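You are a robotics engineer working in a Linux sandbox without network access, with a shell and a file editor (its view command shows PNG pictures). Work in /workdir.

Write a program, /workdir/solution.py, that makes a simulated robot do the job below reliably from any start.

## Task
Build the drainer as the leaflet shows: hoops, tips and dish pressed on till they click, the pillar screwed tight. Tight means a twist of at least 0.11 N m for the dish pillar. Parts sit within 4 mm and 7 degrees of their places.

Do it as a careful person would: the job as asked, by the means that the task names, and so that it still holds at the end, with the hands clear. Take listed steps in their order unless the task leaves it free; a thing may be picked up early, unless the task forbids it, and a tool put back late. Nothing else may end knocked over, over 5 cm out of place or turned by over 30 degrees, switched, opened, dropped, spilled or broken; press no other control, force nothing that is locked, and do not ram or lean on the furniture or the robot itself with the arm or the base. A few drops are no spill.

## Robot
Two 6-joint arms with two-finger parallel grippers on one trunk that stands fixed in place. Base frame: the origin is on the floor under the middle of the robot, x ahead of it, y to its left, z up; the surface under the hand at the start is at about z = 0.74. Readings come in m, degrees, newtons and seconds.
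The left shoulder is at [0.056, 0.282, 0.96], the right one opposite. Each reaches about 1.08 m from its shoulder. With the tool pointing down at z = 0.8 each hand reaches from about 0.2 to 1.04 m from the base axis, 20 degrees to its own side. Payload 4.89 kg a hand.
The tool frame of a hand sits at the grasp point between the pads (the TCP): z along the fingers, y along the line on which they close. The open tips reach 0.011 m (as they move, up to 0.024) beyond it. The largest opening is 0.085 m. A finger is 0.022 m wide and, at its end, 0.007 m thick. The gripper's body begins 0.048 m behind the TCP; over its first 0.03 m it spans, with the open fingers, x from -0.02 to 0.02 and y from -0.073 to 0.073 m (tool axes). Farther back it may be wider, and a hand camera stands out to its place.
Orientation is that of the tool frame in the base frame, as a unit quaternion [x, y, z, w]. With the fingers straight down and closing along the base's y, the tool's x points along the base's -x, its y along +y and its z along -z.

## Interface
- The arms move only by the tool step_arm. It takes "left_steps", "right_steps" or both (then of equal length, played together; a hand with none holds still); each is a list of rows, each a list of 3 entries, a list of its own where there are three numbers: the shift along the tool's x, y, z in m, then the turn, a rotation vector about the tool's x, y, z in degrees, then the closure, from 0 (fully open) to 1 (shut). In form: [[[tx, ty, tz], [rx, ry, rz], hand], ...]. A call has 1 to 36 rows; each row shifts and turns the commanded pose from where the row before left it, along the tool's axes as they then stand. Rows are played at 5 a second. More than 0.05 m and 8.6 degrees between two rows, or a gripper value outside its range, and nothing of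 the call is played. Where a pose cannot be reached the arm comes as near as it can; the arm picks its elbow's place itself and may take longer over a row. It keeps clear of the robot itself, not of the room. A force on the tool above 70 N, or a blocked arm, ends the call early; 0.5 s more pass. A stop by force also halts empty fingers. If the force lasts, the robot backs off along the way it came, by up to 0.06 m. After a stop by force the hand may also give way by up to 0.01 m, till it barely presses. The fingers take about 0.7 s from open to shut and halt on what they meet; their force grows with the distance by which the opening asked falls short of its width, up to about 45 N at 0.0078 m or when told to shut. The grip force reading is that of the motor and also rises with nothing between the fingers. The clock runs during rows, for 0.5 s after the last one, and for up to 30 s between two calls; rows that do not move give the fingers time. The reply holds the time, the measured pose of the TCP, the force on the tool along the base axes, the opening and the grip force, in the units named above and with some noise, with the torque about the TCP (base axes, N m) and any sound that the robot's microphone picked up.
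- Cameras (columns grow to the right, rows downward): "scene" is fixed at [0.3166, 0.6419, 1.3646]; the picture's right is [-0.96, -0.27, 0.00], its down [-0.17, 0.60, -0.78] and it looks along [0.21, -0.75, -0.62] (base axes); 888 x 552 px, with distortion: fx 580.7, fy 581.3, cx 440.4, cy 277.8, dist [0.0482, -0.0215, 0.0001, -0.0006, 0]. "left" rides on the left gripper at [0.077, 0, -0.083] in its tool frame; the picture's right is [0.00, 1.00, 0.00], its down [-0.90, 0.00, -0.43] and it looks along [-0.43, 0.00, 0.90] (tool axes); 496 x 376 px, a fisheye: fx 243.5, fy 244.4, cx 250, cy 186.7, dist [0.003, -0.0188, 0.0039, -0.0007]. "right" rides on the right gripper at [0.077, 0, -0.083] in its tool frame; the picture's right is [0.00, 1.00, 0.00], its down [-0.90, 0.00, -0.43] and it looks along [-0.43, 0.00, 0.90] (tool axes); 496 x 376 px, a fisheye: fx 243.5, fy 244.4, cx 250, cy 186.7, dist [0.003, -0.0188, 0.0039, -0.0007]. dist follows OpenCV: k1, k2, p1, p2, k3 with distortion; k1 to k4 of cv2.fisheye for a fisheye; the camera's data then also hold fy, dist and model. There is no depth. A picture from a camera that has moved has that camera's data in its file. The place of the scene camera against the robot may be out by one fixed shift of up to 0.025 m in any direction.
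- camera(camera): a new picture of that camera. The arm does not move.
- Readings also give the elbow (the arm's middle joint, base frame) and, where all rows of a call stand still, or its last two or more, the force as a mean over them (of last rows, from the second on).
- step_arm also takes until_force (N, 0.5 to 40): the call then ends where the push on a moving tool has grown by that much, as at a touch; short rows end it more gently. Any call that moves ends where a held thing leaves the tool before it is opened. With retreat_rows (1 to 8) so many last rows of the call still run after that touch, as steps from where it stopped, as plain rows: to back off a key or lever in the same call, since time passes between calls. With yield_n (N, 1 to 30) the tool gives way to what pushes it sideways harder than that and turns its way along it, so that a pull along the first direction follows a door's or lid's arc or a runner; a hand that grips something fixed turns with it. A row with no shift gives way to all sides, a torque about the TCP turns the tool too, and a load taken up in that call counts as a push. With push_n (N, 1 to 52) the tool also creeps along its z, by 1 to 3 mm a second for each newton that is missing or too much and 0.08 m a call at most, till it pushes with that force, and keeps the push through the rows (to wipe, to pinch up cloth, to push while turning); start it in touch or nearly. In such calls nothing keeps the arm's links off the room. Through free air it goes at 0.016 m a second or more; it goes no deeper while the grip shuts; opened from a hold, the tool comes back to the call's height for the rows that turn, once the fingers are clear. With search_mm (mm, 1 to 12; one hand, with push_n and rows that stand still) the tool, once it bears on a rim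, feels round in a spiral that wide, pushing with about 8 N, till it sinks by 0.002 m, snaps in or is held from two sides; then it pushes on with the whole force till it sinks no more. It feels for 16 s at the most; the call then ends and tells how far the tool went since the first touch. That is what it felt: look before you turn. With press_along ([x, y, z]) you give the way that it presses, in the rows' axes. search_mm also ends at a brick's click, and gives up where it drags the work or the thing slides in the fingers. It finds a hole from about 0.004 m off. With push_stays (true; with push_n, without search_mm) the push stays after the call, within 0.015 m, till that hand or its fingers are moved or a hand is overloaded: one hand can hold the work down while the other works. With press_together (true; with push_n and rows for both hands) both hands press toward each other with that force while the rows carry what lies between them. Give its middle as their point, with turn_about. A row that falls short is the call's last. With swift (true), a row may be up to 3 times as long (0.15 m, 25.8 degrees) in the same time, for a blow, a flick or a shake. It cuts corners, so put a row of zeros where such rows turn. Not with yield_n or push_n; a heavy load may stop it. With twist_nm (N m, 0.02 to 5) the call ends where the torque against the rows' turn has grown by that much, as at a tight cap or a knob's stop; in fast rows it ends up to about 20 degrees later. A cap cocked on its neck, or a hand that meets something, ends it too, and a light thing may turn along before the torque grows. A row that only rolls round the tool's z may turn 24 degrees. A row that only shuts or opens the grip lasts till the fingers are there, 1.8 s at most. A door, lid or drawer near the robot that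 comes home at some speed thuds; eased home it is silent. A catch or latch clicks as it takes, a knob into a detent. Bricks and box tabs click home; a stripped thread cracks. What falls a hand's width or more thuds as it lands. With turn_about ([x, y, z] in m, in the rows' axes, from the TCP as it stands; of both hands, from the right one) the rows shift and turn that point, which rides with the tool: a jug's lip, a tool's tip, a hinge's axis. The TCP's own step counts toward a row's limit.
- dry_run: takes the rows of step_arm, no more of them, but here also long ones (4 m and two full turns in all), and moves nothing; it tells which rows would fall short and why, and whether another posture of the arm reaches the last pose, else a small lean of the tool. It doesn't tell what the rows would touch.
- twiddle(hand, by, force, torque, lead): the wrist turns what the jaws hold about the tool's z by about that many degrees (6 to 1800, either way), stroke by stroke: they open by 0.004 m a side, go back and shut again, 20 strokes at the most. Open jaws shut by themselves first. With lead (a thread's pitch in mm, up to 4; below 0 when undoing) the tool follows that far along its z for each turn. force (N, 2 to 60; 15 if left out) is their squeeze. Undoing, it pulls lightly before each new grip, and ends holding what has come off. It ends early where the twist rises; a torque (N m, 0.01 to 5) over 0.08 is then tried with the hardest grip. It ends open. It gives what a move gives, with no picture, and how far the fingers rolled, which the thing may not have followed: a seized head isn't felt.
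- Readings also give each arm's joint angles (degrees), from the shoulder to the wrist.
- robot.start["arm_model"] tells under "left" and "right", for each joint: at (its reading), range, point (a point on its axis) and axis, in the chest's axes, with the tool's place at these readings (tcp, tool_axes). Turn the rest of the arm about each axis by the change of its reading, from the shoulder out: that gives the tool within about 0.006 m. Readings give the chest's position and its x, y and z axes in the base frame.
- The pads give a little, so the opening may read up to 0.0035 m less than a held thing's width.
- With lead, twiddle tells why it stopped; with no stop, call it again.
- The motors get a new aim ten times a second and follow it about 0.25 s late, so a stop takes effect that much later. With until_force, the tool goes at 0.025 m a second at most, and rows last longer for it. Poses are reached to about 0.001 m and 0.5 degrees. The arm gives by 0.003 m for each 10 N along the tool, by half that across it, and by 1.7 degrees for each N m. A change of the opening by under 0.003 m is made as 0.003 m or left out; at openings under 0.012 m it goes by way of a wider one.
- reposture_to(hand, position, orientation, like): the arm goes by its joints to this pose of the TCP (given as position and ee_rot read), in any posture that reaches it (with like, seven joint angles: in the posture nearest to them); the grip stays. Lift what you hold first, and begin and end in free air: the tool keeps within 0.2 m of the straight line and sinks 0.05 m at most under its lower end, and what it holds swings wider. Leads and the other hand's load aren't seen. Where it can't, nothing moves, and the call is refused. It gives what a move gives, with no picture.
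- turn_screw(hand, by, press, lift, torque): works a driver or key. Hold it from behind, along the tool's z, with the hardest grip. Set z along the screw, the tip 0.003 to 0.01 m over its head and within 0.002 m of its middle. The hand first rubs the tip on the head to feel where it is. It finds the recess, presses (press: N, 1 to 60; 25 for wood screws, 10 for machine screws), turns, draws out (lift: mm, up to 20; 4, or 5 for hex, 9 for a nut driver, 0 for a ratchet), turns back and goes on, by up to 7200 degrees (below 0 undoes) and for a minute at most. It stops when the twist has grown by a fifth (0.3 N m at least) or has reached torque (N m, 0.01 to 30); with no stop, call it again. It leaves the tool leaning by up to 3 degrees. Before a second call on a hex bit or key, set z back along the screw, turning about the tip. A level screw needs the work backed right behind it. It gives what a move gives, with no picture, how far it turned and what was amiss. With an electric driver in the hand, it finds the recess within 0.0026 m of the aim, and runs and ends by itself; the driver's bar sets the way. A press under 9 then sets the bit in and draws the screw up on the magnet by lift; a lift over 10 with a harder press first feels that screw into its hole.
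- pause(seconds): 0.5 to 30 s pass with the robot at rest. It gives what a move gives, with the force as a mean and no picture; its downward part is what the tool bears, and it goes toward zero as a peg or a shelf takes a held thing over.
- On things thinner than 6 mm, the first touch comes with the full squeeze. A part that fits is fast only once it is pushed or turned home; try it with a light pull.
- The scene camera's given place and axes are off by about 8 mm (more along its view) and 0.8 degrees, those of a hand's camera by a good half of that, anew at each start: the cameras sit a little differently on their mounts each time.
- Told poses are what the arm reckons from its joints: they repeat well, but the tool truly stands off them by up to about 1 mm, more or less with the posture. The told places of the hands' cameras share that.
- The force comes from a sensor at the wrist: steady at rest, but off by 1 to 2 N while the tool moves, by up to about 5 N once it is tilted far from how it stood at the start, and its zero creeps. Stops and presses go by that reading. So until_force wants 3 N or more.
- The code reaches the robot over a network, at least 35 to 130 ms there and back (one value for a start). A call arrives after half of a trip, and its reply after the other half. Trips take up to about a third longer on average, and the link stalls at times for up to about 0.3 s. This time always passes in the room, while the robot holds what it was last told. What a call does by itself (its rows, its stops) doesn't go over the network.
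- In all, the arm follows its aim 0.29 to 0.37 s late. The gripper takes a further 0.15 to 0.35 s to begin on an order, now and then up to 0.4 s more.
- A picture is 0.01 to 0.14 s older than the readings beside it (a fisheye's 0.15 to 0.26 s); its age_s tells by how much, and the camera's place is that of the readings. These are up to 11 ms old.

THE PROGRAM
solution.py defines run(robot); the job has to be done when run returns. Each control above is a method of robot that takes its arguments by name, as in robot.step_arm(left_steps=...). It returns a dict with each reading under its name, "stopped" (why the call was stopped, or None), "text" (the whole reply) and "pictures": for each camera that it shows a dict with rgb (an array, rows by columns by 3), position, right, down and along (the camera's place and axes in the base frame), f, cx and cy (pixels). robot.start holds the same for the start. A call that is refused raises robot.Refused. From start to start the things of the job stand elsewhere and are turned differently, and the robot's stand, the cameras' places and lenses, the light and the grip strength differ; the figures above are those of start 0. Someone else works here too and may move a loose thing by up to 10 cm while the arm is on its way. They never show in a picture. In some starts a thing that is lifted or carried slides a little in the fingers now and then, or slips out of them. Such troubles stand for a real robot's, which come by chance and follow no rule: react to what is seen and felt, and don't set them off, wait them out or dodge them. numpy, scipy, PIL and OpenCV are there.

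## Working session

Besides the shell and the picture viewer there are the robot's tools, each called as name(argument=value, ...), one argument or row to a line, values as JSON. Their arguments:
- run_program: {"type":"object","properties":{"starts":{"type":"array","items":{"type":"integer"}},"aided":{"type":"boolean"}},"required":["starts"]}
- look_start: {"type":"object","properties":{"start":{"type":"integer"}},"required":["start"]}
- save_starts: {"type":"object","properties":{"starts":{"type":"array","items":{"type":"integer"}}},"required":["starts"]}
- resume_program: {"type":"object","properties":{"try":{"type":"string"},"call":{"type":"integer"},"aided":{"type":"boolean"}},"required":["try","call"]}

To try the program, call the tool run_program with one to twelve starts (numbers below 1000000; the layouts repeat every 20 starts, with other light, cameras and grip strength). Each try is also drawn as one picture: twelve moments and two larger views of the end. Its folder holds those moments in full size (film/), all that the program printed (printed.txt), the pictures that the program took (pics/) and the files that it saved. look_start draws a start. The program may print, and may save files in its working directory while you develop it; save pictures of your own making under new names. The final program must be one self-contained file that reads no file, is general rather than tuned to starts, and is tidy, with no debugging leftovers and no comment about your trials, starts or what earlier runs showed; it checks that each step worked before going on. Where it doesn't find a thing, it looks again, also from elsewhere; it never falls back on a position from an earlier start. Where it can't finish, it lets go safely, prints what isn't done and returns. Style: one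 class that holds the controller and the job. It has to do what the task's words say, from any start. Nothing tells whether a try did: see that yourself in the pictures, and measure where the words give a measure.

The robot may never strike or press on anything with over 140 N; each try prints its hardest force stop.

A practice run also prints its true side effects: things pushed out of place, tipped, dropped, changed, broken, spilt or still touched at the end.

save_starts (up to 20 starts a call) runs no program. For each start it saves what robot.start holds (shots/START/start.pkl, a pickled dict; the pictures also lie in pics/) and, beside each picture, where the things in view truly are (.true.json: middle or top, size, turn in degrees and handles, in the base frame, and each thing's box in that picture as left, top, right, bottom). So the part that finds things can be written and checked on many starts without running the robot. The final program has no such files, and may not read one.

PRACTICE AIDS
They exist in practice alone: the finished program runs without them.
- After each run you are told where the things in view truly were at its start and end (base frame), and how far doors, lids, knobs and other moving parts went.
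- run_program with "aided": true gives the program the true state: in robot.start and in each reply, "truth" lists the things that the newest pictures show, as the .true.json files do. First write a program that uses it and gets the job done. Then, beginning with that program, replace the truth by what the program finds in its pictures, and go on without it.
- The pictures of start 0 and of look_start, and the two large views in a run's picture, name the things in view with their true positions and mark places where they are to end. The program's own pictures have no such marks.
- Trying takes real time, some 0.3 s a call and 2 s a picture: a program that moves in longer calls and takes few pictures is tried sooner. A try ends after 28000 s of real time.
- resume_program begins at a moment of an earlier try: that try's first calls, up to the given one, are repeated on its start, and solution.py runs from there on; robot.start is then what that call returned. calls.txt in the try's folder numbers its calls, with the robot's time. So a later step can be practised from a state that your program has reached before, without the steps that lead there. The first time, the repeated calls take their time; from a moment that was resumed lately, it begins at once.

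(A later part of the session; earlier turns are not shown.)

```bash
cd /workdir; ls -la dev; wc -l dev/*.py; cat dev/mk.sh; cat dev/p1*.py dev/p2*.py
```

```text
total 348
drwxr-xr-x 2 agent agent  4096 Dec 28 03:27 .
drwxr-xr-x 9 agent agent  4096 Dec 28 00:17 ..
-rw-r--r-- 1 agent agent  2711 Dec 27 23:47 ba.py
-rw-r--r-- 1 agent agent  2504 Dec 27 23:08 base.py
-rw-r--r-- 1 agent agent   928 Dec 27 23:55 cal0.pkl
-rw-r--r-- 1 agent agent  5666 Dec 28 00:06 cal4.pkl
-rw-r--r-- 1 agent agent  1012 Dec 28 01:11 calls.py
-rw-r--r-- 1 agent agent 60635 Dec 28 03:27 drops.pkl
-rw-r--r-- 1 agent agent  3456 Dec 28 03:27 drops.py
-rw-r--r-- 1 agent agent  1252 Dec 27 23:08 e1.py
-rw-r--r-- 1 agent agent  3180 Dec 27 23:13 e2.py
-rw-r--r-- 1 agent agent  1260 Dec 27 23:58 e3.py
-rw-r--r-- 1 agent agent   860 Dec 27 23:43 geo0.py
-rw-r--r-- 1 agent agent  1656 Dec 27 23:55 m1.py
-rw-r--r-- 1 agent agent  3525 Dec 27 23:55 m2.py
-rw-r--r-- 1 agent agent  1254 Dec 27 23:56 m3.py
-rw-r--r-- 1 agent agent  1347 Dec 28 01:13 m4.py
-rwxr-xr-x 1 agent agent   356 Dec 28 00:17 mk.sh
-rw-r--r-- 1 agent agent 20112 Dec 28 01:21 old_p5.txt
-rw-r--r-- 1 agent agent  8641 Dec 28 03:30 p1_geometry.py
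-rw-r--r-- 1 agent agent  4506 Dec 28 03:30 p2_kit.py
-rw-r--r-- 1 agent agent 21011 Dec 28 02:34 p3_vision.py
-rw-r--r-- 1 agent agent 10214 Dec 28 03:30 p4_room.py
-rw-r--r-- 1 agent agent 30653 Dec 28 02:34 p5_robot.py
-rw-r--r-- 1 agent agent 28630 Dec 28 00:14 parts4.pkl
-rw-r--r-- 1 agent agent  3730 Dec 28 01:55 rec.py
-rw-r--r-- 1 agent agent   704 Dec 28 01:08 show.py
-rw-r--r-- 1 agent agent   809 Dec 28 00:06 t1.py
-rw-r--r-- 1 agent agent  1016 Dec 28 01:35 t10.py
-rw-r--r-- 1 agent agent  1123 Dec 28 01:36 t11.py
-rw-r--r-- 1 agent agent   504 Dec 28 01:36 t12.py
-rw-r--r-- 1 agent agent   956 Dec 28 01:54 t13.py
-rw-r--r-- 1 agent agent   337 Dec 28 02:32 t14.py
-rw-r--r-- 1 agent agent  1058 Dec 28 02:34 t15.py
-rw-r--r-- 1 agent agent   515 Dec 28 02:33 t16.py
-rw-r--r-- 1 agent agent   170 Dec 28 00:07 t2.py
-rw-r--r-- 1 agent agent  1877 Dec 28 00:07 t3.py
-rw-r--r-- 1 agent agent  1458 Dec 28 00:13 t4.py
-rw-r--r-- 1 agent agent   771 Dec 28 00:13 t5.py
-rw-r--r-- 1 agent agent  1158 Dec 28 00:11 t6.py
-rw-r--r-- 1 agent agent   482 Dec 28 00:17 t7.py
-rw-r--r-- 1 agent agent  1588 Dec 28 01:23 t8.py
-rw-r--r-- 1 agent agent   368 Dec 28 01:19 t9.py
-rw-r--r-- 1 agent agent  6876 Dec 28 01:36 tools.py
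    45 dev/ba.py
    48 dev/base.py
    16 dev/calls.py
    41 dev/drops.py
    23 dev/e1.py
    68 dev/e2.py
    26 dev/e3.py
    17 dev/geo0.py
    20 dev/m1.py
    34 dev/m2.py
    19 dev/m3.py
    20 dev/m4.py
   217 dev/p1_geometry.py
    75 dev/p2_kit.py
   389 dev/p3_vision.py
   206 dev/p4_room.py
   583 dev/p5_robot.py
    71 dev/rec.py
    12 dev/show.py
    12 dev/t1.py
    15 dev/t10.py
    15 dev/t11.py
     6 dev/t12.py
    14 dev/t13.py
     6 dev/t14.py
    16 dev/t15.py
     6 dev/t16.py
     3 dev/t2.py
    39 dev/t3.py
    32 dev/t4.py
    16 dev/t5.py
    18 dev/t6.py
     7 dev/t7.py
    18 dev/t8.py
     6 dev/t9.py
   129 dev/tools.py
  2288 total
#!/bin/bash
# mk.sh dev|final [extra files]
cd /workdir/dev
if [ "$1" = final ]; then cat p1_geometry.py p2_kit.py p3_vision.py p4_room.py p5_robot.py | grep -v '#dev$' > ../solution.py
else shift; cat p1_geometry.py p2_kit.py p3_vision.py p4_room.py p5_robot.py rec.py "$@" > ../solution.py; fi
python -m py_compile ../solution.py && wc -l ../solution.py
from functools import cache
from itertools import product
from types import SimpleNamespace as Record

import cv2
import numpy as np
from scipy import ndimage
from scipy.spatial import ConvexHull, KDTree
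from scipy.spatial.transform import Rotation

MM = 0.001
TABLE = 0.74
UP = np.array([0.0, 0.0, 1.0])
HANDS = ("left", "right")


# ---------------------------------------------------------------- poses (4 x 4 matrices)

def shift(x=0.0, y=0.0, z=0.0):
    pose = np.eye(4)
    pose[:3, 3] = x, y, z
    return pose


def turn(x=0.0, y=0.0, z=0.0):
    """The pose turned by this rotation vector, in degrees."""
    pose = np.eye(4)
    pose[:3, :3] = cv2.Rodrigues(np.radians([x, y, z]))[0]
    return pose


def inverse(pose):
    return np.linalg.inv(pose)


def apply(pose, points):
    return np.asarray(points) @ pose[:3, :3].T + pose[:3, 3]


def nudged(pose, step):
    """The pose shifted by step[:3] and turned about its origin by step[3:], in the outer axes."""
    out = turn(*step[3:]) @ pose
    out[:3, 3] = pose[:3, 3] + step[:3]
    return out


def about(point, pose):
    """The same turn, but about this point."""
    return shift(*point) @ pose @ shift(*-np.asarray(point))


def upright(pose):
    return pose[2, 2] > 0.9


def leans(tool):
    return bool(tool[2, 2] > -0.99)


def standing(pose):
    """Whether a part stands on the table itself."""
    return pose[2, 2] > 0.999 and abs(pose[2, 3] - TABLE) < 0.001


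def levelled(pose):
    """The same place and heading, but flat on the table."""
    return shift(*pose[:2, 3], TABLE) @ turn(z=heading(pose[:3, 0]))


def rotation_vector(pose):
    return Rotation.from_matrix(pose[:3, :3]).as_rotvec(degrees=True)


def gap(a, b):
    """Distance and angle between two poses."""
    return np.linalg.norm(a[:3, 3] - b[:3, 3]), np.linalg.norm(rotation_vector(inverse(a) @ b))


def heading(vector):
    return np.degrees(np.arctan2(vector[1], vector[0]))


def wrapped(angle, period=360.0):
    return (angle + period / 2) % period - period / 2


def unit(vectors):
    return vectors / (np.linalg.norm(vectors, axis=-1, keepdims=True) + 1e-12)


def pointing_down(x, y, z, yaw=0.0):
    """Tool pose with the fingers down; at yaw 0 they close along y, the camera toward the robot."""
    return shift(x, y, z) @ turn(z=yaw) @ turn(y=180)


# ---------------------------------------------------------------- shapes made of convex solids

def outline(length, width, radius, z, centre=(0, 0), corner=4):
    """A rounded rectangle at height z (mm)."""
    points = []
    for quarter, (sx, sy) in enumerate([(1, 1), (-1, 1), (-1, -1), (1, -1)]):
        for angle in np.radians(90 * quarter + np.linspace(0, 90, corner)):
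            points.append([centre[0] + sx * (length / 2 - radius) + radius * np.cos(angle),
                           centre[1] + sy * (width / 2 - radius) + radius * np.sin(angle), z])
    return np.array(points)


def block(length, width, radius, low, high, centre=(0, 0)):
    return np.vstack([outline(length, width, radius, z, centre) for z in (low, high)])


def lathe(profile, centre=(0, 0), sides=32):
    """The corners of a round solid with these (diameter, height) pairs (mm)."""
    angles = np.arange(sides) * 2 * np.pi / sides
    return np.array([[centre[0] + d / 2 * np.cos(a), centre[1] + d / 2 * np.sin(a), z]
                     for d, z in profile for a in angles])


def rod(start, end, diameter):
    start, way = np.array(start, float), np.subtract(end, start)
    swing = Rotation.align_vectors([way], [UP])[0]
    return start + swing.apply(lathe([(diameter, 0), (diameter, np.linalg.norm(way))], sides=8))


def fence(length, width, radius, wall, low, high, centre=(0, 0)):
    """The convex pieces of a wall round a rounded rectangle (mm)."""
    rings = [outline(length - 2 * d, width - 2 * d, max(radius - d, 0.3), z, centre, 3)
             for d in (0, wall) for z in (low, high)]
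    return [np.vstack([ring[[i - 1, i]] for ring in rings]) for i in range(len(rings[0]))]


def solid(corners, colour):
    """A convex solid from its corners in mm: its faces, and points spread along its edges."""
    corners = np.asarray(corners, float) * MM
    hull = ConvexHull(corners)
    normals = hull.equations[:, :3]
    edges = []
    for face, (triangle, others) in enumerate(zip(hull.simplices, hull.neighbors)):
        for k, other in enumerate(others):
            if other > face and normals[face] @ normals[other] < 1 - 1e-7:
                a, b = corners[np.delete(triangle, k)]
                length = np.linalg.norm(b - a)
                count = int(np.ceil(length / (2.5 * MM + length / 40)))
                edges += [np.r_[a + (b - a) * (i + 0.5) / count, (b - a) / length,
                                normals[face], normals[other], length / count] for i in range(count)]
    middle = (corners.min(0) + corners.max(0)) / 2
    return Record(corners=corners, colour=colour, edges=np.array(edges), middle=middle,
                  faces=np.unique(hull.equations.round(8), axis=0),
                  radius=np.linalg.norm(corners - middle, axis=1).max())


def shape(*pieces):
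    """A rigid thing from (corners, colour) pairs."""
    solids = [solid(*piece) for piece in pieces]
    corners = np.vstack([s.corners for s in solids])
    middle = (corners.min(0) + corners.max(0)) / 2
    return Record(solids=solids, corners=corners, middle=middle,
                  radius=np.linalg.norm(corners - middle, axis=1).max(),
                  middles=np.array([s.middle for s in solids]), radii=np.array([s.radius for s in solids]),
                  edges=np.vstack([s.edges for s in solids]),
                  colours=np.concatenate([[s.colour] * len(s.edges) for s in solids]))


def outside(solids, points):
    """About how far each point is outside these solids (below zero inside)."""
    return np.min([(points @ s.faces[:, :3].T + s.faces[:, 3]).max(1) for s in solids], 0)


def cast(origin, rays, things):
    """Distance to, and colour of, what each unit ray meets first among the (shape, pose) pairs."""
    depth, colour = np.full(len(rays), np.inf), np.full(len(rays), WOOD)
    for body, pose in things:
        start, ways = apply(inverse(pose), origin), rays @ pose[:3, :3]
        to = body.middle - start
        near = np.flatnonzero(to @ to - np.maximum(ways @ to, 0) ** 2 < body.radius ** 2)
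        if not len(near):
            continue
        to = body.middles - start
        passes = ((to ** 2).sum(1) - body.radii ** 2)[:, None] < np.maximum(to @ ways[near].T, 0) ** 2
        for k in np.flatnonzero(passes.any(1)):
            piece, which = body.solids[k], near[passes[k]]
            slope = ways[which] @ piece.faces[:, :3].T + 1e-12
            reach = -(piece.faces[:, :3] @ start + piece.faces[:, 3]) / slope
            enter = np.where(slope < 0, reach, -np.inf).max(1)
            leave = np.where(slope > 0, reach, np.inf).min(1)
            hit = (enter < leave) & (enter > 0) & (enter < depth[which])
            depth[which[hit]], colour[which[hit]] = enter[hit], piece.colour
    return depth, colour


WOOD, BLUE, GREY, WHITE, FLOOR, STEEL, DARK, WIRE, ROBOT = range(9)
FULLY_OPEN = 0.0853


def finger_reach(opening):
    """How far the finger tips reach beyond the TCP at this opening."""
    return np.sqrt(0.0575 ** 2 - (opening / 2 - 0.0057) ** 2) - 0.033


def gripper_pieces(opening, margin=0.0):
    """The corners (mm, tool frame) of the convex pieces of a gripper, grown by a margin in mm."""
    face, tip = opening / 2 / MM, finger_reach(opening) / MM
    swing = 0.8 * (1 - opening / FULLY_OPEN)
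    knuckle = 30.6 + 31.5 * np.cos(swing) + 3.8 * np.sin(swing), -83.5 + 31.5 * np.sin(swing) - 3.8 * np.cos(swing)
    sections = [
        (11, [(face, tip), (face + 7.5, tip), (face + 14, tip - 19), (face + 14, tip - 40), (face, tip - 40)]),
        (14, [(face + 2, tip - 38), (face + 14, tip - 36), (face + 30, tip - 44), (knuckle[0] + 7, knuckle[1]),
              (knuckle[0], knuckle[1] - 7), (30, -90), (face + 2, tip - 50)]),
        (19.5, [(face + 1.5, tip - 41), (face + 8, tip - 38), (face + 14, tip - 44), (19, -82), (7, -74)])]
    pieces = [np.array([[x, side * y, z] for x in (-half, half) for y, z in section])
              for half, section in sections for side in (-1, 1)]
    pieces += [block(62, 84, 14, -100, -59), lathe([(78, -85), (84, -200)], sides=12),
               block(26, 34, 2, -118, -72, (-47, 0))]
    if margin:
        cube = margin * np.array([[x, y, z] for x in (-1, 1) for y in (-1, 1) for z in (-1, 1)])
        pieces = [(piece[:, None] + cube).reshape(-1, 3) for piece in pieces]
    return pieces


# ---------------------------------------------------------------- the kit (mm; origins at the foot, z up)

TRAY_FLOOR = 8.0
SLOTS = [(28.2, 122.0 - 33 * i) for i in range(6)]
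PINS = [(-66.0, 118.0 - 56 * i) for i in range(4)]
CUP_SEAT = (50.3, -105.1)
STUD = (-60.1, -112.0)

TRAY = shape(
    (block(194, 291, 11, 3.5, TRAY_FLOOR), FLOOR),
    *[(piece, FLOOR) for piece in fence(197.8, 295.3, 13, 3, 3.5, 12.6)],
    *[(piece, GREY) for at in SLOTS for piece in fence(107, 23.2, 4, 3.3, TRAY_FLOOR, 12.5, at)],
    *[(piece, GREY) for piece in fence(63.4, 63.4, 9.3, 3.3, TRAY_FLOOR, 15.5, CUP_SEAT)],
    *[(lathe([(9, TRAY_FLOOR), (9, 22.5), (7.2, 23.5)], at, 24), GREY) for at in PINS],
    (lathe([(7, TRAY_FLOOR), (7, 19.4), (5, 20.4)], STUD, 16), STEEL))

WIRE_PATH = [(41.5, 0, 10), (41.5, 0, 54), (39, 0, 62), (32, 0, 65.5), (22, 0, 65.5)]
SHAPES = {
    "hoop": shape(
        (block(100, 16.4, 1.5, 0, 11.2), GREY), (block(13.5, 10.1, 2.8, -22.5, 22.5, (64.2, 0))[:, ::-1], BLUE),
        *[(rod(np.multiply(a, (side, 1, 1)), np.multiply(b, (side, 1, 1)), 4), WIRE)
          for side in (-1, 1) for a, b in zip(WIRE_PATH, WIRE_PATH[1:])]),
    "cup": shape((block(55.4, 55.4, 6, 0, 79.3), STEEL), (block(49, 49, 4, 79, 79.4), DARK)),
    "divider": shape(
        (block(47.6, 47.6, 4, 0, 4), BLUE), (block(47.6, 3, 0.3, 4, 73.5), BLUE), (block(3, 47.6, 0.3, 4, 73.5), BLUE),
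        (lathe([(6, 73.5), (6, 79.7)], sides=12), BLUE), (lathe([(15.6, 79.7), (15.6, 92.5), (13.6, 93.5)]), BLUE)),
    "pillar": shape(
        (lathe([(29.4, 0), (29.4, 28.6), (18.9, 35)]), WHITE), (lathe([(18.9, 35), (18.9, 54.8)]), WHITE),
        (lathe([(8.6, 54.8), (8.6, 63.7), (7, 64.5)]), WHITE)),
    "dish": shape(
        (lathe([(27.6, 0), (27.6, 10)]), BLUE), (lathe([(27.6, 10), (56.8, 14.4), (56.8, 27.4), (55.4, 28.1)]), BLUE)),
    "peg": shape(
        (lathe([(25.4, 0), (25.4, 17.5), (14.6, 22.6)]), GREY), (lathe([(14.6, 22.6), (14, 84.5)]), GREY),
        (lathe([(8.4, 84.5), (8.4, 93.7), (7, 94.4)]), GREY)),
    "tip": shape((lathe([(18.8, 0), (18.8, 17), (16.4, 19.6), (10, 20.6)]), BLUE)),
}


def bar(x, z, width, cost=0.0, rolls=None, level=False):
    """A place where a part can be pinched, along the part's z or else level; rolls name the sides of a flat one."""
    return Record(frame=shift(x * MM, 0, z * MM) @ turn(y=0 if level else -90), width=width * MM, cost=cost, rolls=rolls)


def part_kind(name, count, symmetry, width, hold, play, convincing, falls, bars):
    """What is known of a kind of part.

    symmetry: the turn that leaves it alike (0 if round); width and hold: its width where the fingers take it,
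    and the height of their tips; play: the gap to each finger on the way in; convincing: the least agreement
    with the pictures; falls: the turns that lay it down; bars: where else it can be taken."""
    body = SHAPES[name]
    return name, Record(shape=body, count=count, symmetry=symmetry, width=width * MM, hold=hold * MM, play=play * MM,
                        height=body.corners[:, 2].max(), convincing=convincing, bars=bars,
                        fallen=[resting(body, turn(y=tilt) @ turn(z=roll)) for tilt, roll in falls])


def resting(body, attitude):
    """The pose in which a body, so turned, just touches the plane z = 0, with its middle over the origin."""
    pose = attitude @ shift(*-body.middle)
    return shift(z=-apply(pose, body.corners)[:, 2].min()) @ pose


HOOP_BARS = [*[bar(x, z, 4, 2) for x in (-41.5, 41.5) for z in (22, 31, 40)],
             *[bar(x, 64.2, 10, 0, (0,), True) for x in (-12, 0, 12)],
             *[bar(x, 5.6, 16.4, 2, (0, 180), True) for x in (-40, 0, 40)],
             *[bar(x, 5.6, 11.2, 3, (-90, 90), True) for x in (-24, 0, 24)], bar(0, 64.2, 13.5, 3, (-90, 90), True)]
KINDS = dict([
    part_kind("hoop", 6, 180, 10, 52, 5, 0.5, [(93, 90)], HOOP_BARS),
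    part_kind("cup", 1, 90, 55.4, 55, 7, 0.5, [(90, 0)], [bar(0, z, 55.4, 0, (0, 90, 180, 270)) for z in (35, 55)]),
    part_kind("divider", 1, 90, 15.6, 77, 6, 0.55, [(90, 0), (101.5, 45)], [bar(0, z, 15.6) for z in (87, 91, 95)]),
    part_kind("pillar", 1, 0, 18.9, 37, 6, 0.6, [(90, 0)], [bar(0, 13, 29.4), bar(0, 19, 29.4), bar(0, 47, 18.9, 1)]),
    part_kind("dish", 1, 0, 56.8, 10, 7, 0.62, [(180, 0), (45, 0)], [bar(0, 21, 56.8)]),
    part_kind("peg", 4, 0, 14.2, 57, 7, 0.5, [(95, 0)], [bar(0, z, 14.4) for z in (42, 56, 70)]),
    part_kind("tip", 4, 0, 18.8, 3.5, 6, 0.65, [(90, 0)], [bar(0, z, 18.8) for z in (6, 10, 14)])])
```

```bash
cd /workdir; cat dev/p3_vision.py
```

```text
# ---------------------------------------------------------------- pictures

FINGER_MASKS = {}


def told_pose(picture):
    pose = shift(*picture["position"])
    u, _, vt = np.linalg.svd(np.array([picture["right"], picture["down"], picture["along"]]).T)
    pose[:3, :3] = u @ vt
    return pose


def make_view(picture, camera, tool, opening):
    """A hand camera's picture with its lens and its pose; the camera's mount corrects the pose that is told."""
    tool = tool.copy()
    tool[:3, :3] = told_pose(picture)[:3, :3] @ camera.place[:3, :3].T
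    told = tool @ camera.place
    rgb = cv2.GaussianBlur(picture["rgb"].astype(np.float32), (0, 0), 0.6)
    warmth = np.log((rgb[..., 0] + 12) / (rgb[..., 2] + 12))
    return Record(image=np.dstack([rgb, warmth]), told=told, pose=told @ camera.mount, tool=tool, opening=opening,
                  neutral=camera.neutral, focus=np.array([picture["f"], picture["fy"]]),
                  centre=np.array([picture["cx"], picture["cy"]]), lens=np.array(picture["dist"]))


def project(view, points, pose=None):
    pose = view.pose if pose is None else pose
    local = (points - pose[:3, 3].astype(points.dtype)) @ pose[:3, :3].astype(points.dtype)
    off = np.hypot(local[..., 0], local[..., 1]) + 1e-9
    angle = np.minimum(np.arctan2(off, local[..., 2]), 1.5)
    square, (k1, k2, k3, k4) = angle * angle, view.lens.tolist()
    scale = angle * (1 + square * (k1 + square * (k2 + square * (k3 + square * k4)))) / off
    return local[..., :2] * scale[..., None] * view.focus.astype(points.dtype) + view.centre.astype(points.dtype)


def in_picture(view, pixels, border=3):
    rows, columns = view.image.shape[:2]
    return ((pixels > border).all(-1) & (pixels < (columns - 1 - border, rows - 1 - border)).all(-1)
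            & (np.linalg.norm(pixels - view.centre, axis=-1) < 0.98 * view.focus[0]))


def sample(image, pixels):
    """The image at these sub-pixel places."""
    flat = pixels.reshape(-1, 2).astype(np.float32)
    grid = np.vstack([flat, np.zeros((1024 - len(flat) % 1024, 2), np.float32)]).reshape(-1, 1024, 2)
    values = cv2.remap(image, grid, None, cv2.INTER_LINEAR, borderMode=cv2.BORDER_REPLICATE)
    return values.reshape((-1,) + image.shape[2:])[:len(flat)].reshape(pixels.shape[:-1] + image.shape[2:])


def own_gripper(view):
    """The camera's own gripper as a (shape, pose) pair, a little grown, since it hides things."""
    key = round(view.opening / MM)
    if key not in FINGER_MASKS:
        FINGER_MASKS[key] = shape(*[(piece, ROBOT) for piece in gripper_pieces(key * MM, 1.2)])
    return FINGER_MASKS[key], view.tool


def contour(view, body, pose, others=(), colours=(BLUE, GREY, WHITE, FLOOR, STEEL, DARK)):
    """The points of a body's outline that this view should show, with the colours on either side."""
    eye = apply(inverse(pose), view.pose[:3, 3])
    edges = body.edges
    sight = edges[:, :3] - eye
    rim = (sight * edges[:, 6:9]).sum(1) * (sight * edges[:, 9:12]).sum(1) < 0
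    rim &= np.isin(body.colours, colours)
    edges, sight, inner = edges[rim], sight[rim], body.colours[rim]
    out = unit(np.cross(sight, edges[:, 3:6]))
    out *= np.sign((out * (edges[:, 6:9] + edges[:, 9:12])).sum(1))[:, None]
    distance = np.linalg.norm(sight, axis=1)
    pixel = distance[:, None] / view.focus[0]
    things = [(body, pose), own_gripper(view), *others]
    depth, outer = cast(view.pose[:3, 3], unit(sight + 0.4 * pixel * out) @ pose[:3, :3].T, things)
    keep = (depth > distance - 2.5 * pixel[:, 0]) & (outer != inner) & (outer != ROBOT) & (outer != WIRE)
    beyond = cast(view.pose[:3, 3], unit(sight + 2.0 * pixel * out)[keep] @ pose[:3, :3].T, things)[1]
    keep[keep] = (beyond == outer[keep]) | (inner[keep] == DARK)
    pixels = project(view, apply(pose, edges[:, :3]))
    keep &= in_picture(view, pixels)
    edges, pixels = edges[keep], pixels[keep]
    along = project(view, apply(pose, edges[:, :3] + edges[:, 3:6] * edges[:, 12:] / 2)) - pixels
    across = unit(along[:, ::-1] * (1, -1))
    across *= np.sign((across * (project(view, apply(pose, edges[:, :3] + out[keep] * MM)) - pixels)).sum(1))[:, None]
    return Record(view=view, points=edges[:, :3], across=across, inner=inner[keep], outer=outer[keep],
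                  length=np.minimum(2 * np.linalg.norm(along, axis=1), 6.0))


def find_edges(line, pixels, reach):
    """Looks across a contour, up to reach pixels each way, for the colour step that belongs there."""
    offsets = np.arange(-reach - 1, reach + 1.01, 0.5)
    along = line.across[:, ::-1] * (1, -1)
    places = pixels[:, None] + offsets[:, None] * line.across[:, None]
    profile = sum(sample(line.view.image, places + side * along[:, None]) for side in (-1, 0, 1)) / 3
    step = profile[:, 2:] - profile[:, :-2]
    level = profile[..., :3].mean((1, 2))[:, None] + 40
    redder, lighter, warmer = (step[..., 0] - step[..., 2]) / level, step[..., :3].mean(-1) / level, step[..., 3]
    inner, outer = line.inner[:, None], line.outer[:, None]
    pale = ramp(profile[:, -3:, 3].max(1) - line.view.neutral, 0.2, 0.1)[:, None] * (inner != FLOOR)
    strength = np.select(
        [inner == DARK, outer == DARK, inner == BLUE, outer == BLUE,
         (inner == STEEL) | (outer == STEEL), outer == WOOD, inner == GREY, outer == GREY],
        [lighter, -lighter, redder, -redder, np.abs(lighter) + 0.5 * np.abs(warmer), warmer + 0.5 * pale * np.abs(lighter),
         1.6 * warmer + 0.15 * lighter, -1.6 * warmer - 0.15 * lighter], np.abs(lighter))
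    peaks = (strength[:, 1:-1] >= strength[:, :-2]) & (strength[:, 1:-1] > strength[:, 2:])
    offsets = offsets[2:-2]
    merit = np.minimum(strength[:, 1:-1], 0.25) * peaks * np.exp(-(offsets / reach) ** 2)
    best, rows = merit.argmax(1), np.arange(len(pixels))
    before, top, after = (strength[rows, best + k] for k in range(3))
    line.offset = offsets[best] + 0.25 * np.clip((after - before) / (2 * top - before - after + 1e-9), -1, 1)
    line.clear = np.clip((top - 0.012) / 0.04, 0, 1) * (merit[rows, best] > 0)
    line.target = (pixels * line.across).sum(1) + line.offset


def adjust(lines, place, values, spread, reaches):
    """Finds the values with which place(line, values) puts the contours on the pictures' edges.

    spread is how far each value may be from zero. Returns the values and their covariance."""
    values, spread = np.array(values, float), np.asarray(spread, float)

    def misses(trial):
        return np.concatenate([(place(line, trial) * line.across).sum(1) - line.target for line in lines])

    for reach in reaches:
        for line in lines:
            find_edges(line, place(line, values), reach)
        trust = np.concatenate([line.clear * line.length for line in lines]) / 12
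        base = misses(values)
        slopes = np.array([(misses(values + 1e-3 * d) - base) * 1e3 if d.any() else 0 * base
                           for d in np.diag(spread)]).T
        prior, step = values / np.where(spread > 0, spread, np.inf), np.zeros(len(values))
        for _ in range(6):
            weight = trust / (1 + ((base + slopes @ step) / (0.22 * reach)) ** 2) / (0.22 * reach) ** 2
            normal = slopes.T @ (slopes * weight[:, None]) + np.eye(len(values))
            step = -np.linalg.solve(normal, slopes.T @ (weight * base) + prior)
        values = values + step * spread
    for line in lines:
        find_edges(line, place(line, values), 2.5)
    return values, np.linalg.inv(normal) * np.outer(spread, spread)


def agreement(lines):
    """The share of the contours' length that lies on an edge in the pictures."""
    length = sum(line.length.sum() for line in lines)
    return sum((line.length * line.clear * (np.abs(line.offset) < 1.3)).sum() for line in lines) / (length + 15)


def fit(body, pose, views, spread, rounds=((7, 4), (3, 2)), others=(), frames=None):
    """Refines a body's pose on the views; spread (m and degrees) is how far off it may be.

    With frames (a pose for each view) the pose is given in these, as for a thing in the fingers."""
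    frames = frames or [np.eye(4)] * len(views)
    values, found = np.zeros(6), Record(pose=pose, quality=0.0, seen=0.0, lines=[])
    for reaches in rounds:
        lines = []
        for view, frame in zip(views, frames):
            line = contour(view, body, frame @ found.pose, others)
            line.eye = inverse(frame) @ view.pose
            lines += [line] if len(line.points) > 3 else []
        if not lines:
            break
        values, cover = adjust(lines, lambda line, step: project(
            line.view, apply(nudged(pose, step), line.points), line.eye), values, spread, reaches)
        found = Record(pose=nudged(pose, values), step=values, doubt=np.sqrt(np.diag(cover)), lines=lines,
                       quality=agreement(lines), seen=sum(line.length.sum() for line in lines))
    return found


def calibrate(tray, views):
    """How a hand's camera truly sits on its mount, from views of the tray with the hand turned."""
    values = np.zeros(12 + 3 * len(views))
    spread = [0.02, 0.02, 0, 0, 0, 3] + [0.005] * 3 + [0.5] * 3 + [0.0002] * 3 * len(views)

    def mount(trial):
        return shift(*trial[6:9]) @ turn(*trial[9:12])

    def place(line, trial):
        points = apply(nudged(tray, trial[:6]), line.points) + trial[line.slot:line.slot + 3]
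        return project(line.view, points, line.view.told @ mount(trial))

    for reaches, colours in (((16, 10, 6), [FLOOR]), ((5, 3), [FLOOR, GREY]), ((2.5, 2), [FLOOR, GREY])):
        lines = []
        for k, view in enumerate(views):
            view.pose = view.told @ mount(values)
            lines.append(contour(view, TRAY, nudged(tray, values[:6]), colours=colours))
            lines[-1].slot = 12 + 3 * k
        values, _ = adjust(lines, place, values, spread, reaches)
    for view in views:
        view.pose = view.told @ mount(values)
    return Record(mount=mount(values), tray=nudged(tray, values[:6]), quality=agreement(lines))


def neutral_warmth(tray, views):
    """The warmth that a camera gives to the tray's plain floor."""
    spots = apply(tray, [[-0.042, y, TRAY_FLOOR * MM] for y in np.linspace(-0.12, 0.12, 25)])
    pixels = [project(view, spots) for view in views]
    return np.median(np.concatenate([sample(v.image, p[in_picture(v, p)])[:, 3] for v, p in zip(views, pixels)]))


# ---------------------------------------------------------------- finding things in several views

CELL, LAYER, GROUND = 0.003, 0.006, 0.002
BOARD_SLOPE = 2.5


def silhouette(view, things, grow=0):
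    """Mask of the pixels that the (shape, pose) pairs cover."""
    mask = np.zeros(view.image.shape[:2], np.uint8)
    for body, pose in things:
        for piece in body.solids:
            pixels = project(view, apply(pose, np.vstack([piece.corners, piece.edges[:, :3]])))
            cv2.fillConvexPoly(mask, cv2.convexHull(pixels.round().astype(np.int32)), 1)
    return cv2.dilate(mask, np.ones((2 * grow + 1,) * 2, np.uint8)) > 0


def slide(body, pose, before, after):
    """How far, in the tool's axes, a part held at this pose has slid down between two views of that hand."""
    shown = silhouette(before, [(body, before.tool @ pose)], 1) & ~silhouette(before, [own_gripper(before)], 1)
    pixels, down = np.argwhere(shown)[:, ::-1], -after.tool[2, :3]
    points = apply(before.tool @ pose, body.edges[:, :3])
    points = points[KDTree(project(before, points)).query(pixels)[1]]
    flow = project(before, points + before.tool[:3, :3] @ down * MM) - project(before, points)

    def steps(view, at):
        ahead, behind = (np.log(sample(view.image, at + side * unit(flow))[:, :3] + 20) for side in (1, -1))
        return unit(ahead - behind) * np.minimum(np.linalg.norm(ahead - behind, axis=1), 0.2)[:, None]

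    first, distances = steps(before, pixels), np.arange(0, 10, 0.5)
    first *= np.linalg.norm(first, axis=1, keepdims=True)
    likeness = np.array([np.abs((first * steps(after, pixels + flow * d)).sum(1)).sum() for d in distances])
    return down * distances[likeness.argmax()] * MM * (likeness.max() > 1.15 * likeness[:3].max())


def ramp(values, low, high):
    return np.clip((values - low) / (high - low), 0, 1)


def colour_classes(view, hidden=()):
    """For each pixel: is it usable, and is it blue, not wood, neither of these, or dark."""
    rows, columns = view.image.shape[:2]
    usable = in_picture(view, np.dstack(np.meshgrid(np.arange(columns), np.arange(rows))))
    usable &= ~silhouette(view, [own_gripper(view), *hidden], 3)
    red, green, _, warmth = np.moveaxis(view.image, 2, 0)
    warmth = warmth - view.neutral
    wood = ramp(warmth, 0.12, 0.26) * ramp((red - green) / (green + 12), -0.06, 0.0)
    level = view.image[..., :3].mean(2)
    level = level / np.percentile(level[usable & ((wood > 0.9) | (wood.max() <= 0.9))], 60)
    blue = ramp(warmth, -0.26, -0.42)
    maps = [np.ones_like(blue), blue, 1 - wood, (1 - wood) * (1 - blue), (1 - blue) * ramp(level, 0.72, 0.55)]
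    return (np.dstack(maps) * usable[..., None]).astype(np.float32)


def occupancy(views, low, high, heights, cell=CELL, hidden=(), least=1.5):
    """For a grid over the table: in what share of the views each cell shows each colour class."""
    xs, ys = (np.arange(a, b, cell, dtype=np.float32) for a, b in zip(low, high))
    points = np.stack(np.meshgrid(xs, ys, np.float32(0), indexing="ij"), -1)[:, :, 0]
    total = np.zeros((5, len(heights), len(xs), len(ys)), np.float32)
    for view in views:
        classes = colour_classes(view, hidden)
        for k, height in enumerate(heights):
            points[..., 2] = TABLE + height
            total[:, k] += np.moveaxis(cv2.remap(classes, project(view, points), None, cv2.INTER_NEAREST), 2, 0)
    total[1:] /= np.maximum(total[0], least)
    return Record(low=np.array(low), count=total[0], solid=total[2],
                  share={BLUE: total[1], FLOOR: total[2], GREY: total[3], WHITE: total[3], DARK: total[4]})


def template(body):
    """Points inside a body and points just outside it, for each of its colours."""
    if not hasattr(body, "template"):
        step = np.clip(body.radius / 20, 0.002, 0.006)
        axes = [np.arange(a - 0.012, b + 0.012, step) for a, b in zip(body.corners.min(0), body.corners.max(0))]
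        points = np.stack(np.meshgrid(*axes), -1).reshape(-1, 3) + 1e-4
        body.template, shuffle = {}, np.random.default_rng(0).permutation
        for colour in {s.colour for s in body.solids} & ({FLOOR} if body is TRAY else {BLUE, GREY, WHITE, DARK}):
            away = outside([s for s in body.solids if s.colour == colour], points)
            inner, outer = points[away < (step / 2 if colour == DARK else 0)], points[(away > 0.006) & (away < 0.011)]
            if colour in (DARK, FLOOR):
                outer = outer[np.abs(outer[:, 2] - inner[:, 2].mean()) < 0.005]
            body.template[colour] = shuffle(inner)[:70], shuffle(outer)[:110]
    return body.template


def candidates(grid, body, rest, yaws, count):
    """The likeliest poses of a body that lies on the table in the pose rest, each with a score."""
    border = int(body.radius / CELL * 2) + 8
    layers, rows, columns = grid.count.shape
    padded = {colour: np.pad(grid.share[colour] ** 2, ((0, 0), (border,) * 2, (border,) * 2))
              for colour in template(body)}
    best, best_yaw = np.zeros((rows, columns), np.float32), np.zeros((rows, columns))
    for yaw in yaws:
        score = np.zeros_like(best)
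        for colour, groups in template(body).items():
            for sign, points in zip((1, -1), groups):
                points = apply(turn(z=yaw) @ rest, points)
                points = points[points[:, 2] > 0]
                total = np.zeros_like(best)
                for (i, j), height in zip((points[:, :2] / CELL).round().astype(int) + border, points[:, 2]):
                    total += padded[colour][min(int(height / LAYER), layers - 1), i:i + rows, j:j + columns]
                score += sign * total / len(points) / len(padded)
        best_yaw[score > best] = yaw
        best = np.maximum(best, score)
    peaks = np.argwhere((best == ndimage.maximum_filter(best, 9)) & (best > 0.15))
    peaks = sorted(peaks, key=lambda at: -best[tuple(at)])[:count]
    return [(best[tuple(at)], shift(*(grid.low + at * CELL), TABLE) @ turn(z=best_yaw[tuple(at)]) @ rest)
            for at in peaks]


def best_views(views, body, pose, count):
    """The nearest of the views that show this place."""
    middle = apply(pose, body.middle)

    def shows(view):
        way = middle - view.pose[:3, 3]
        return (in_picture(view, project(view, middle), 15)
                and cast(view.pose[:3, 3], unit(way)[None], [own_gripper(view)])[0][0] > np.linalg.norm(way))

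    return sorted(filter(shows, views), key=lambda view: np.linalg.norm(view.pose[:3, 3] - middle))[:count]


def find_tray(views, load=()):
    """The best fit of the tray; load holds what is built on it, as (shape, pose on the tray) pairs."""
    grid = occupancy(views, (0.35, -0.45), (0.9, 0.45), [0.008], least=1)
    guesses = [pose @ turn(z=flip) for _, pose in candidates(grid, TRAY, np.eye(4), range(-90, 90, 3), 2)
               for flip in (0, 180)]
    fits = [fit(TRAY, pose, best_views(views, TRAY, pose, 1), [0.01, 0.01, 0.01, 0, 0, 3], ((9, 5), (3, 2)),
                [(body, pose @ place) for body, place in load]) for pose in guesses]
    return max(fits, key=lambda found: found.quality, default=None)


def freedom(kind, pose, distance):
    """How far a loose part may be from this pose, for fit."""
    if standing(pose):
        return [distance, distance, 0, 0, 0, 2000 * distance if KINDS[kind].symmetry else 0]
    return [distance, distance, 0.0005, 1, 1, 2500 * distance]


def overlap(a, b):
    """Whether two parts would take up the same room."""
    inner = np.vstack([points[0] for points in template(KINDS[b.kind].shape).values()])
    return np.mean(outside(KINDS[a.kind].shape.solids, apply(inverse(a.pose) @ b.pose, inner)) < 0.002) > 0.12


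def guess_parts(views, grid, kind, rest, count, known):
    """The best fitting places for a part that rests in this way."""
    body, fallen = KINDS[kind].shape, not upright(rest)
    yaws = np.arange(0, 360 if fallen else KINDS[kind].symmetry or 1, 0.3 / body.radius)
    for _, pose in candidates(grid, body, rest, yaws, count):
        starts = [pose]
        if fallen:
            starts += [shift(*(step * pose[:2, 2])) @ pose for step in (-0.006, 0.006)]
            starts += [about(apply(start, body.middle), turn(z=180)) @ start for start in starts]
        near = best_views(views, body, pose, 4)
        best = max((fit(body, start, near, freedom(kind, pose, 0.004), ((5, 3), (2.5, 2)), known) for start in starts),
                   key=lambda found: found.quality)
        yield Record(kind=kind, pose=best.pose, quality=best.quality)


def identify(views, wanted, low, high, known):
    """Finds up to wanted[kind] parts between two corners of the table: the clear ones first, as they hide others."""
    parts = []

    def missing(kind):
        return wanted[kind] - sum(part.kind == kind for part in parts)

    for clear, fallen in ((0.75, False), (0.75, True), (0, True)):
        if not any(map(missing, wanted)):
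            break
        things = [*known, *[(KINDS[part.kind].shape, part.pose) for part in parts]]
        grid = occupancy(views, low, high, np.arange(LAYER / 2, 0.1, LAYER), hidden=things)
        guesses = [guess for kind in filter(missing, wanted) for rest in [np.eye(4)] + KINDS[kind].fallen * fallen
                   for guess in guess_parts(views, grid, kind, rest, missing(kind) + 6, things)]
        for guess in sorted(guesses, key=lambda guess: -guess.quality):
            if (guess.quality > max(clear, KINDS[guess.kind].convincing) and missing(guess.kind)
                    and not any(overlap(guess, part) or overlap(part, guess) for part in parts)):
                parts.append(guess)
    return parts


def fixtures(views, low, high, known):
    """A map of the heights of all else that stands on the table."""
    cell, heights = 2 * CELL, np.arange(LAYER / 2, 0.27, 2 * LAYER)
    grid = occupancy(views, low, high, heights, cell, known, least=0.5)
    filled = (grid.solid > 0.8) | (grid.count < 0.5)
    filled[0] = ndimage.binary_opening((grid.solid[0] > 0.8) & (grid.count[0] > 1.5), np.ones((2, 2)))
    other_table = ndimage.binary_dilation(np.mean(grid.solid[0] > 0.5, 0) > 0.85, iterations=3)
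    filled[0][:, other_table] = False
    carved = np.cumprod(filled, 0).sum(0) * 2 * LAYER
    patches, _ = ndimage.label(ndimage.minimum_filter(ndimage.maximum_filter(filled[0], 5), 5))
    boards = (np.bincount(patches.ravel())[patches] * cell ** 2 > 0.015) & (patches > 0)
    leaning = np.minimum(ndimage.maximum_filter(carved, 7), 0.02 + BOARD_SLOPE * cell * np.cumsum(boards, 0))
    return ndimage.zoom(np.where(boards, leaning, carved), round(cell / GROUND), order=0).astype(np.float32)
```

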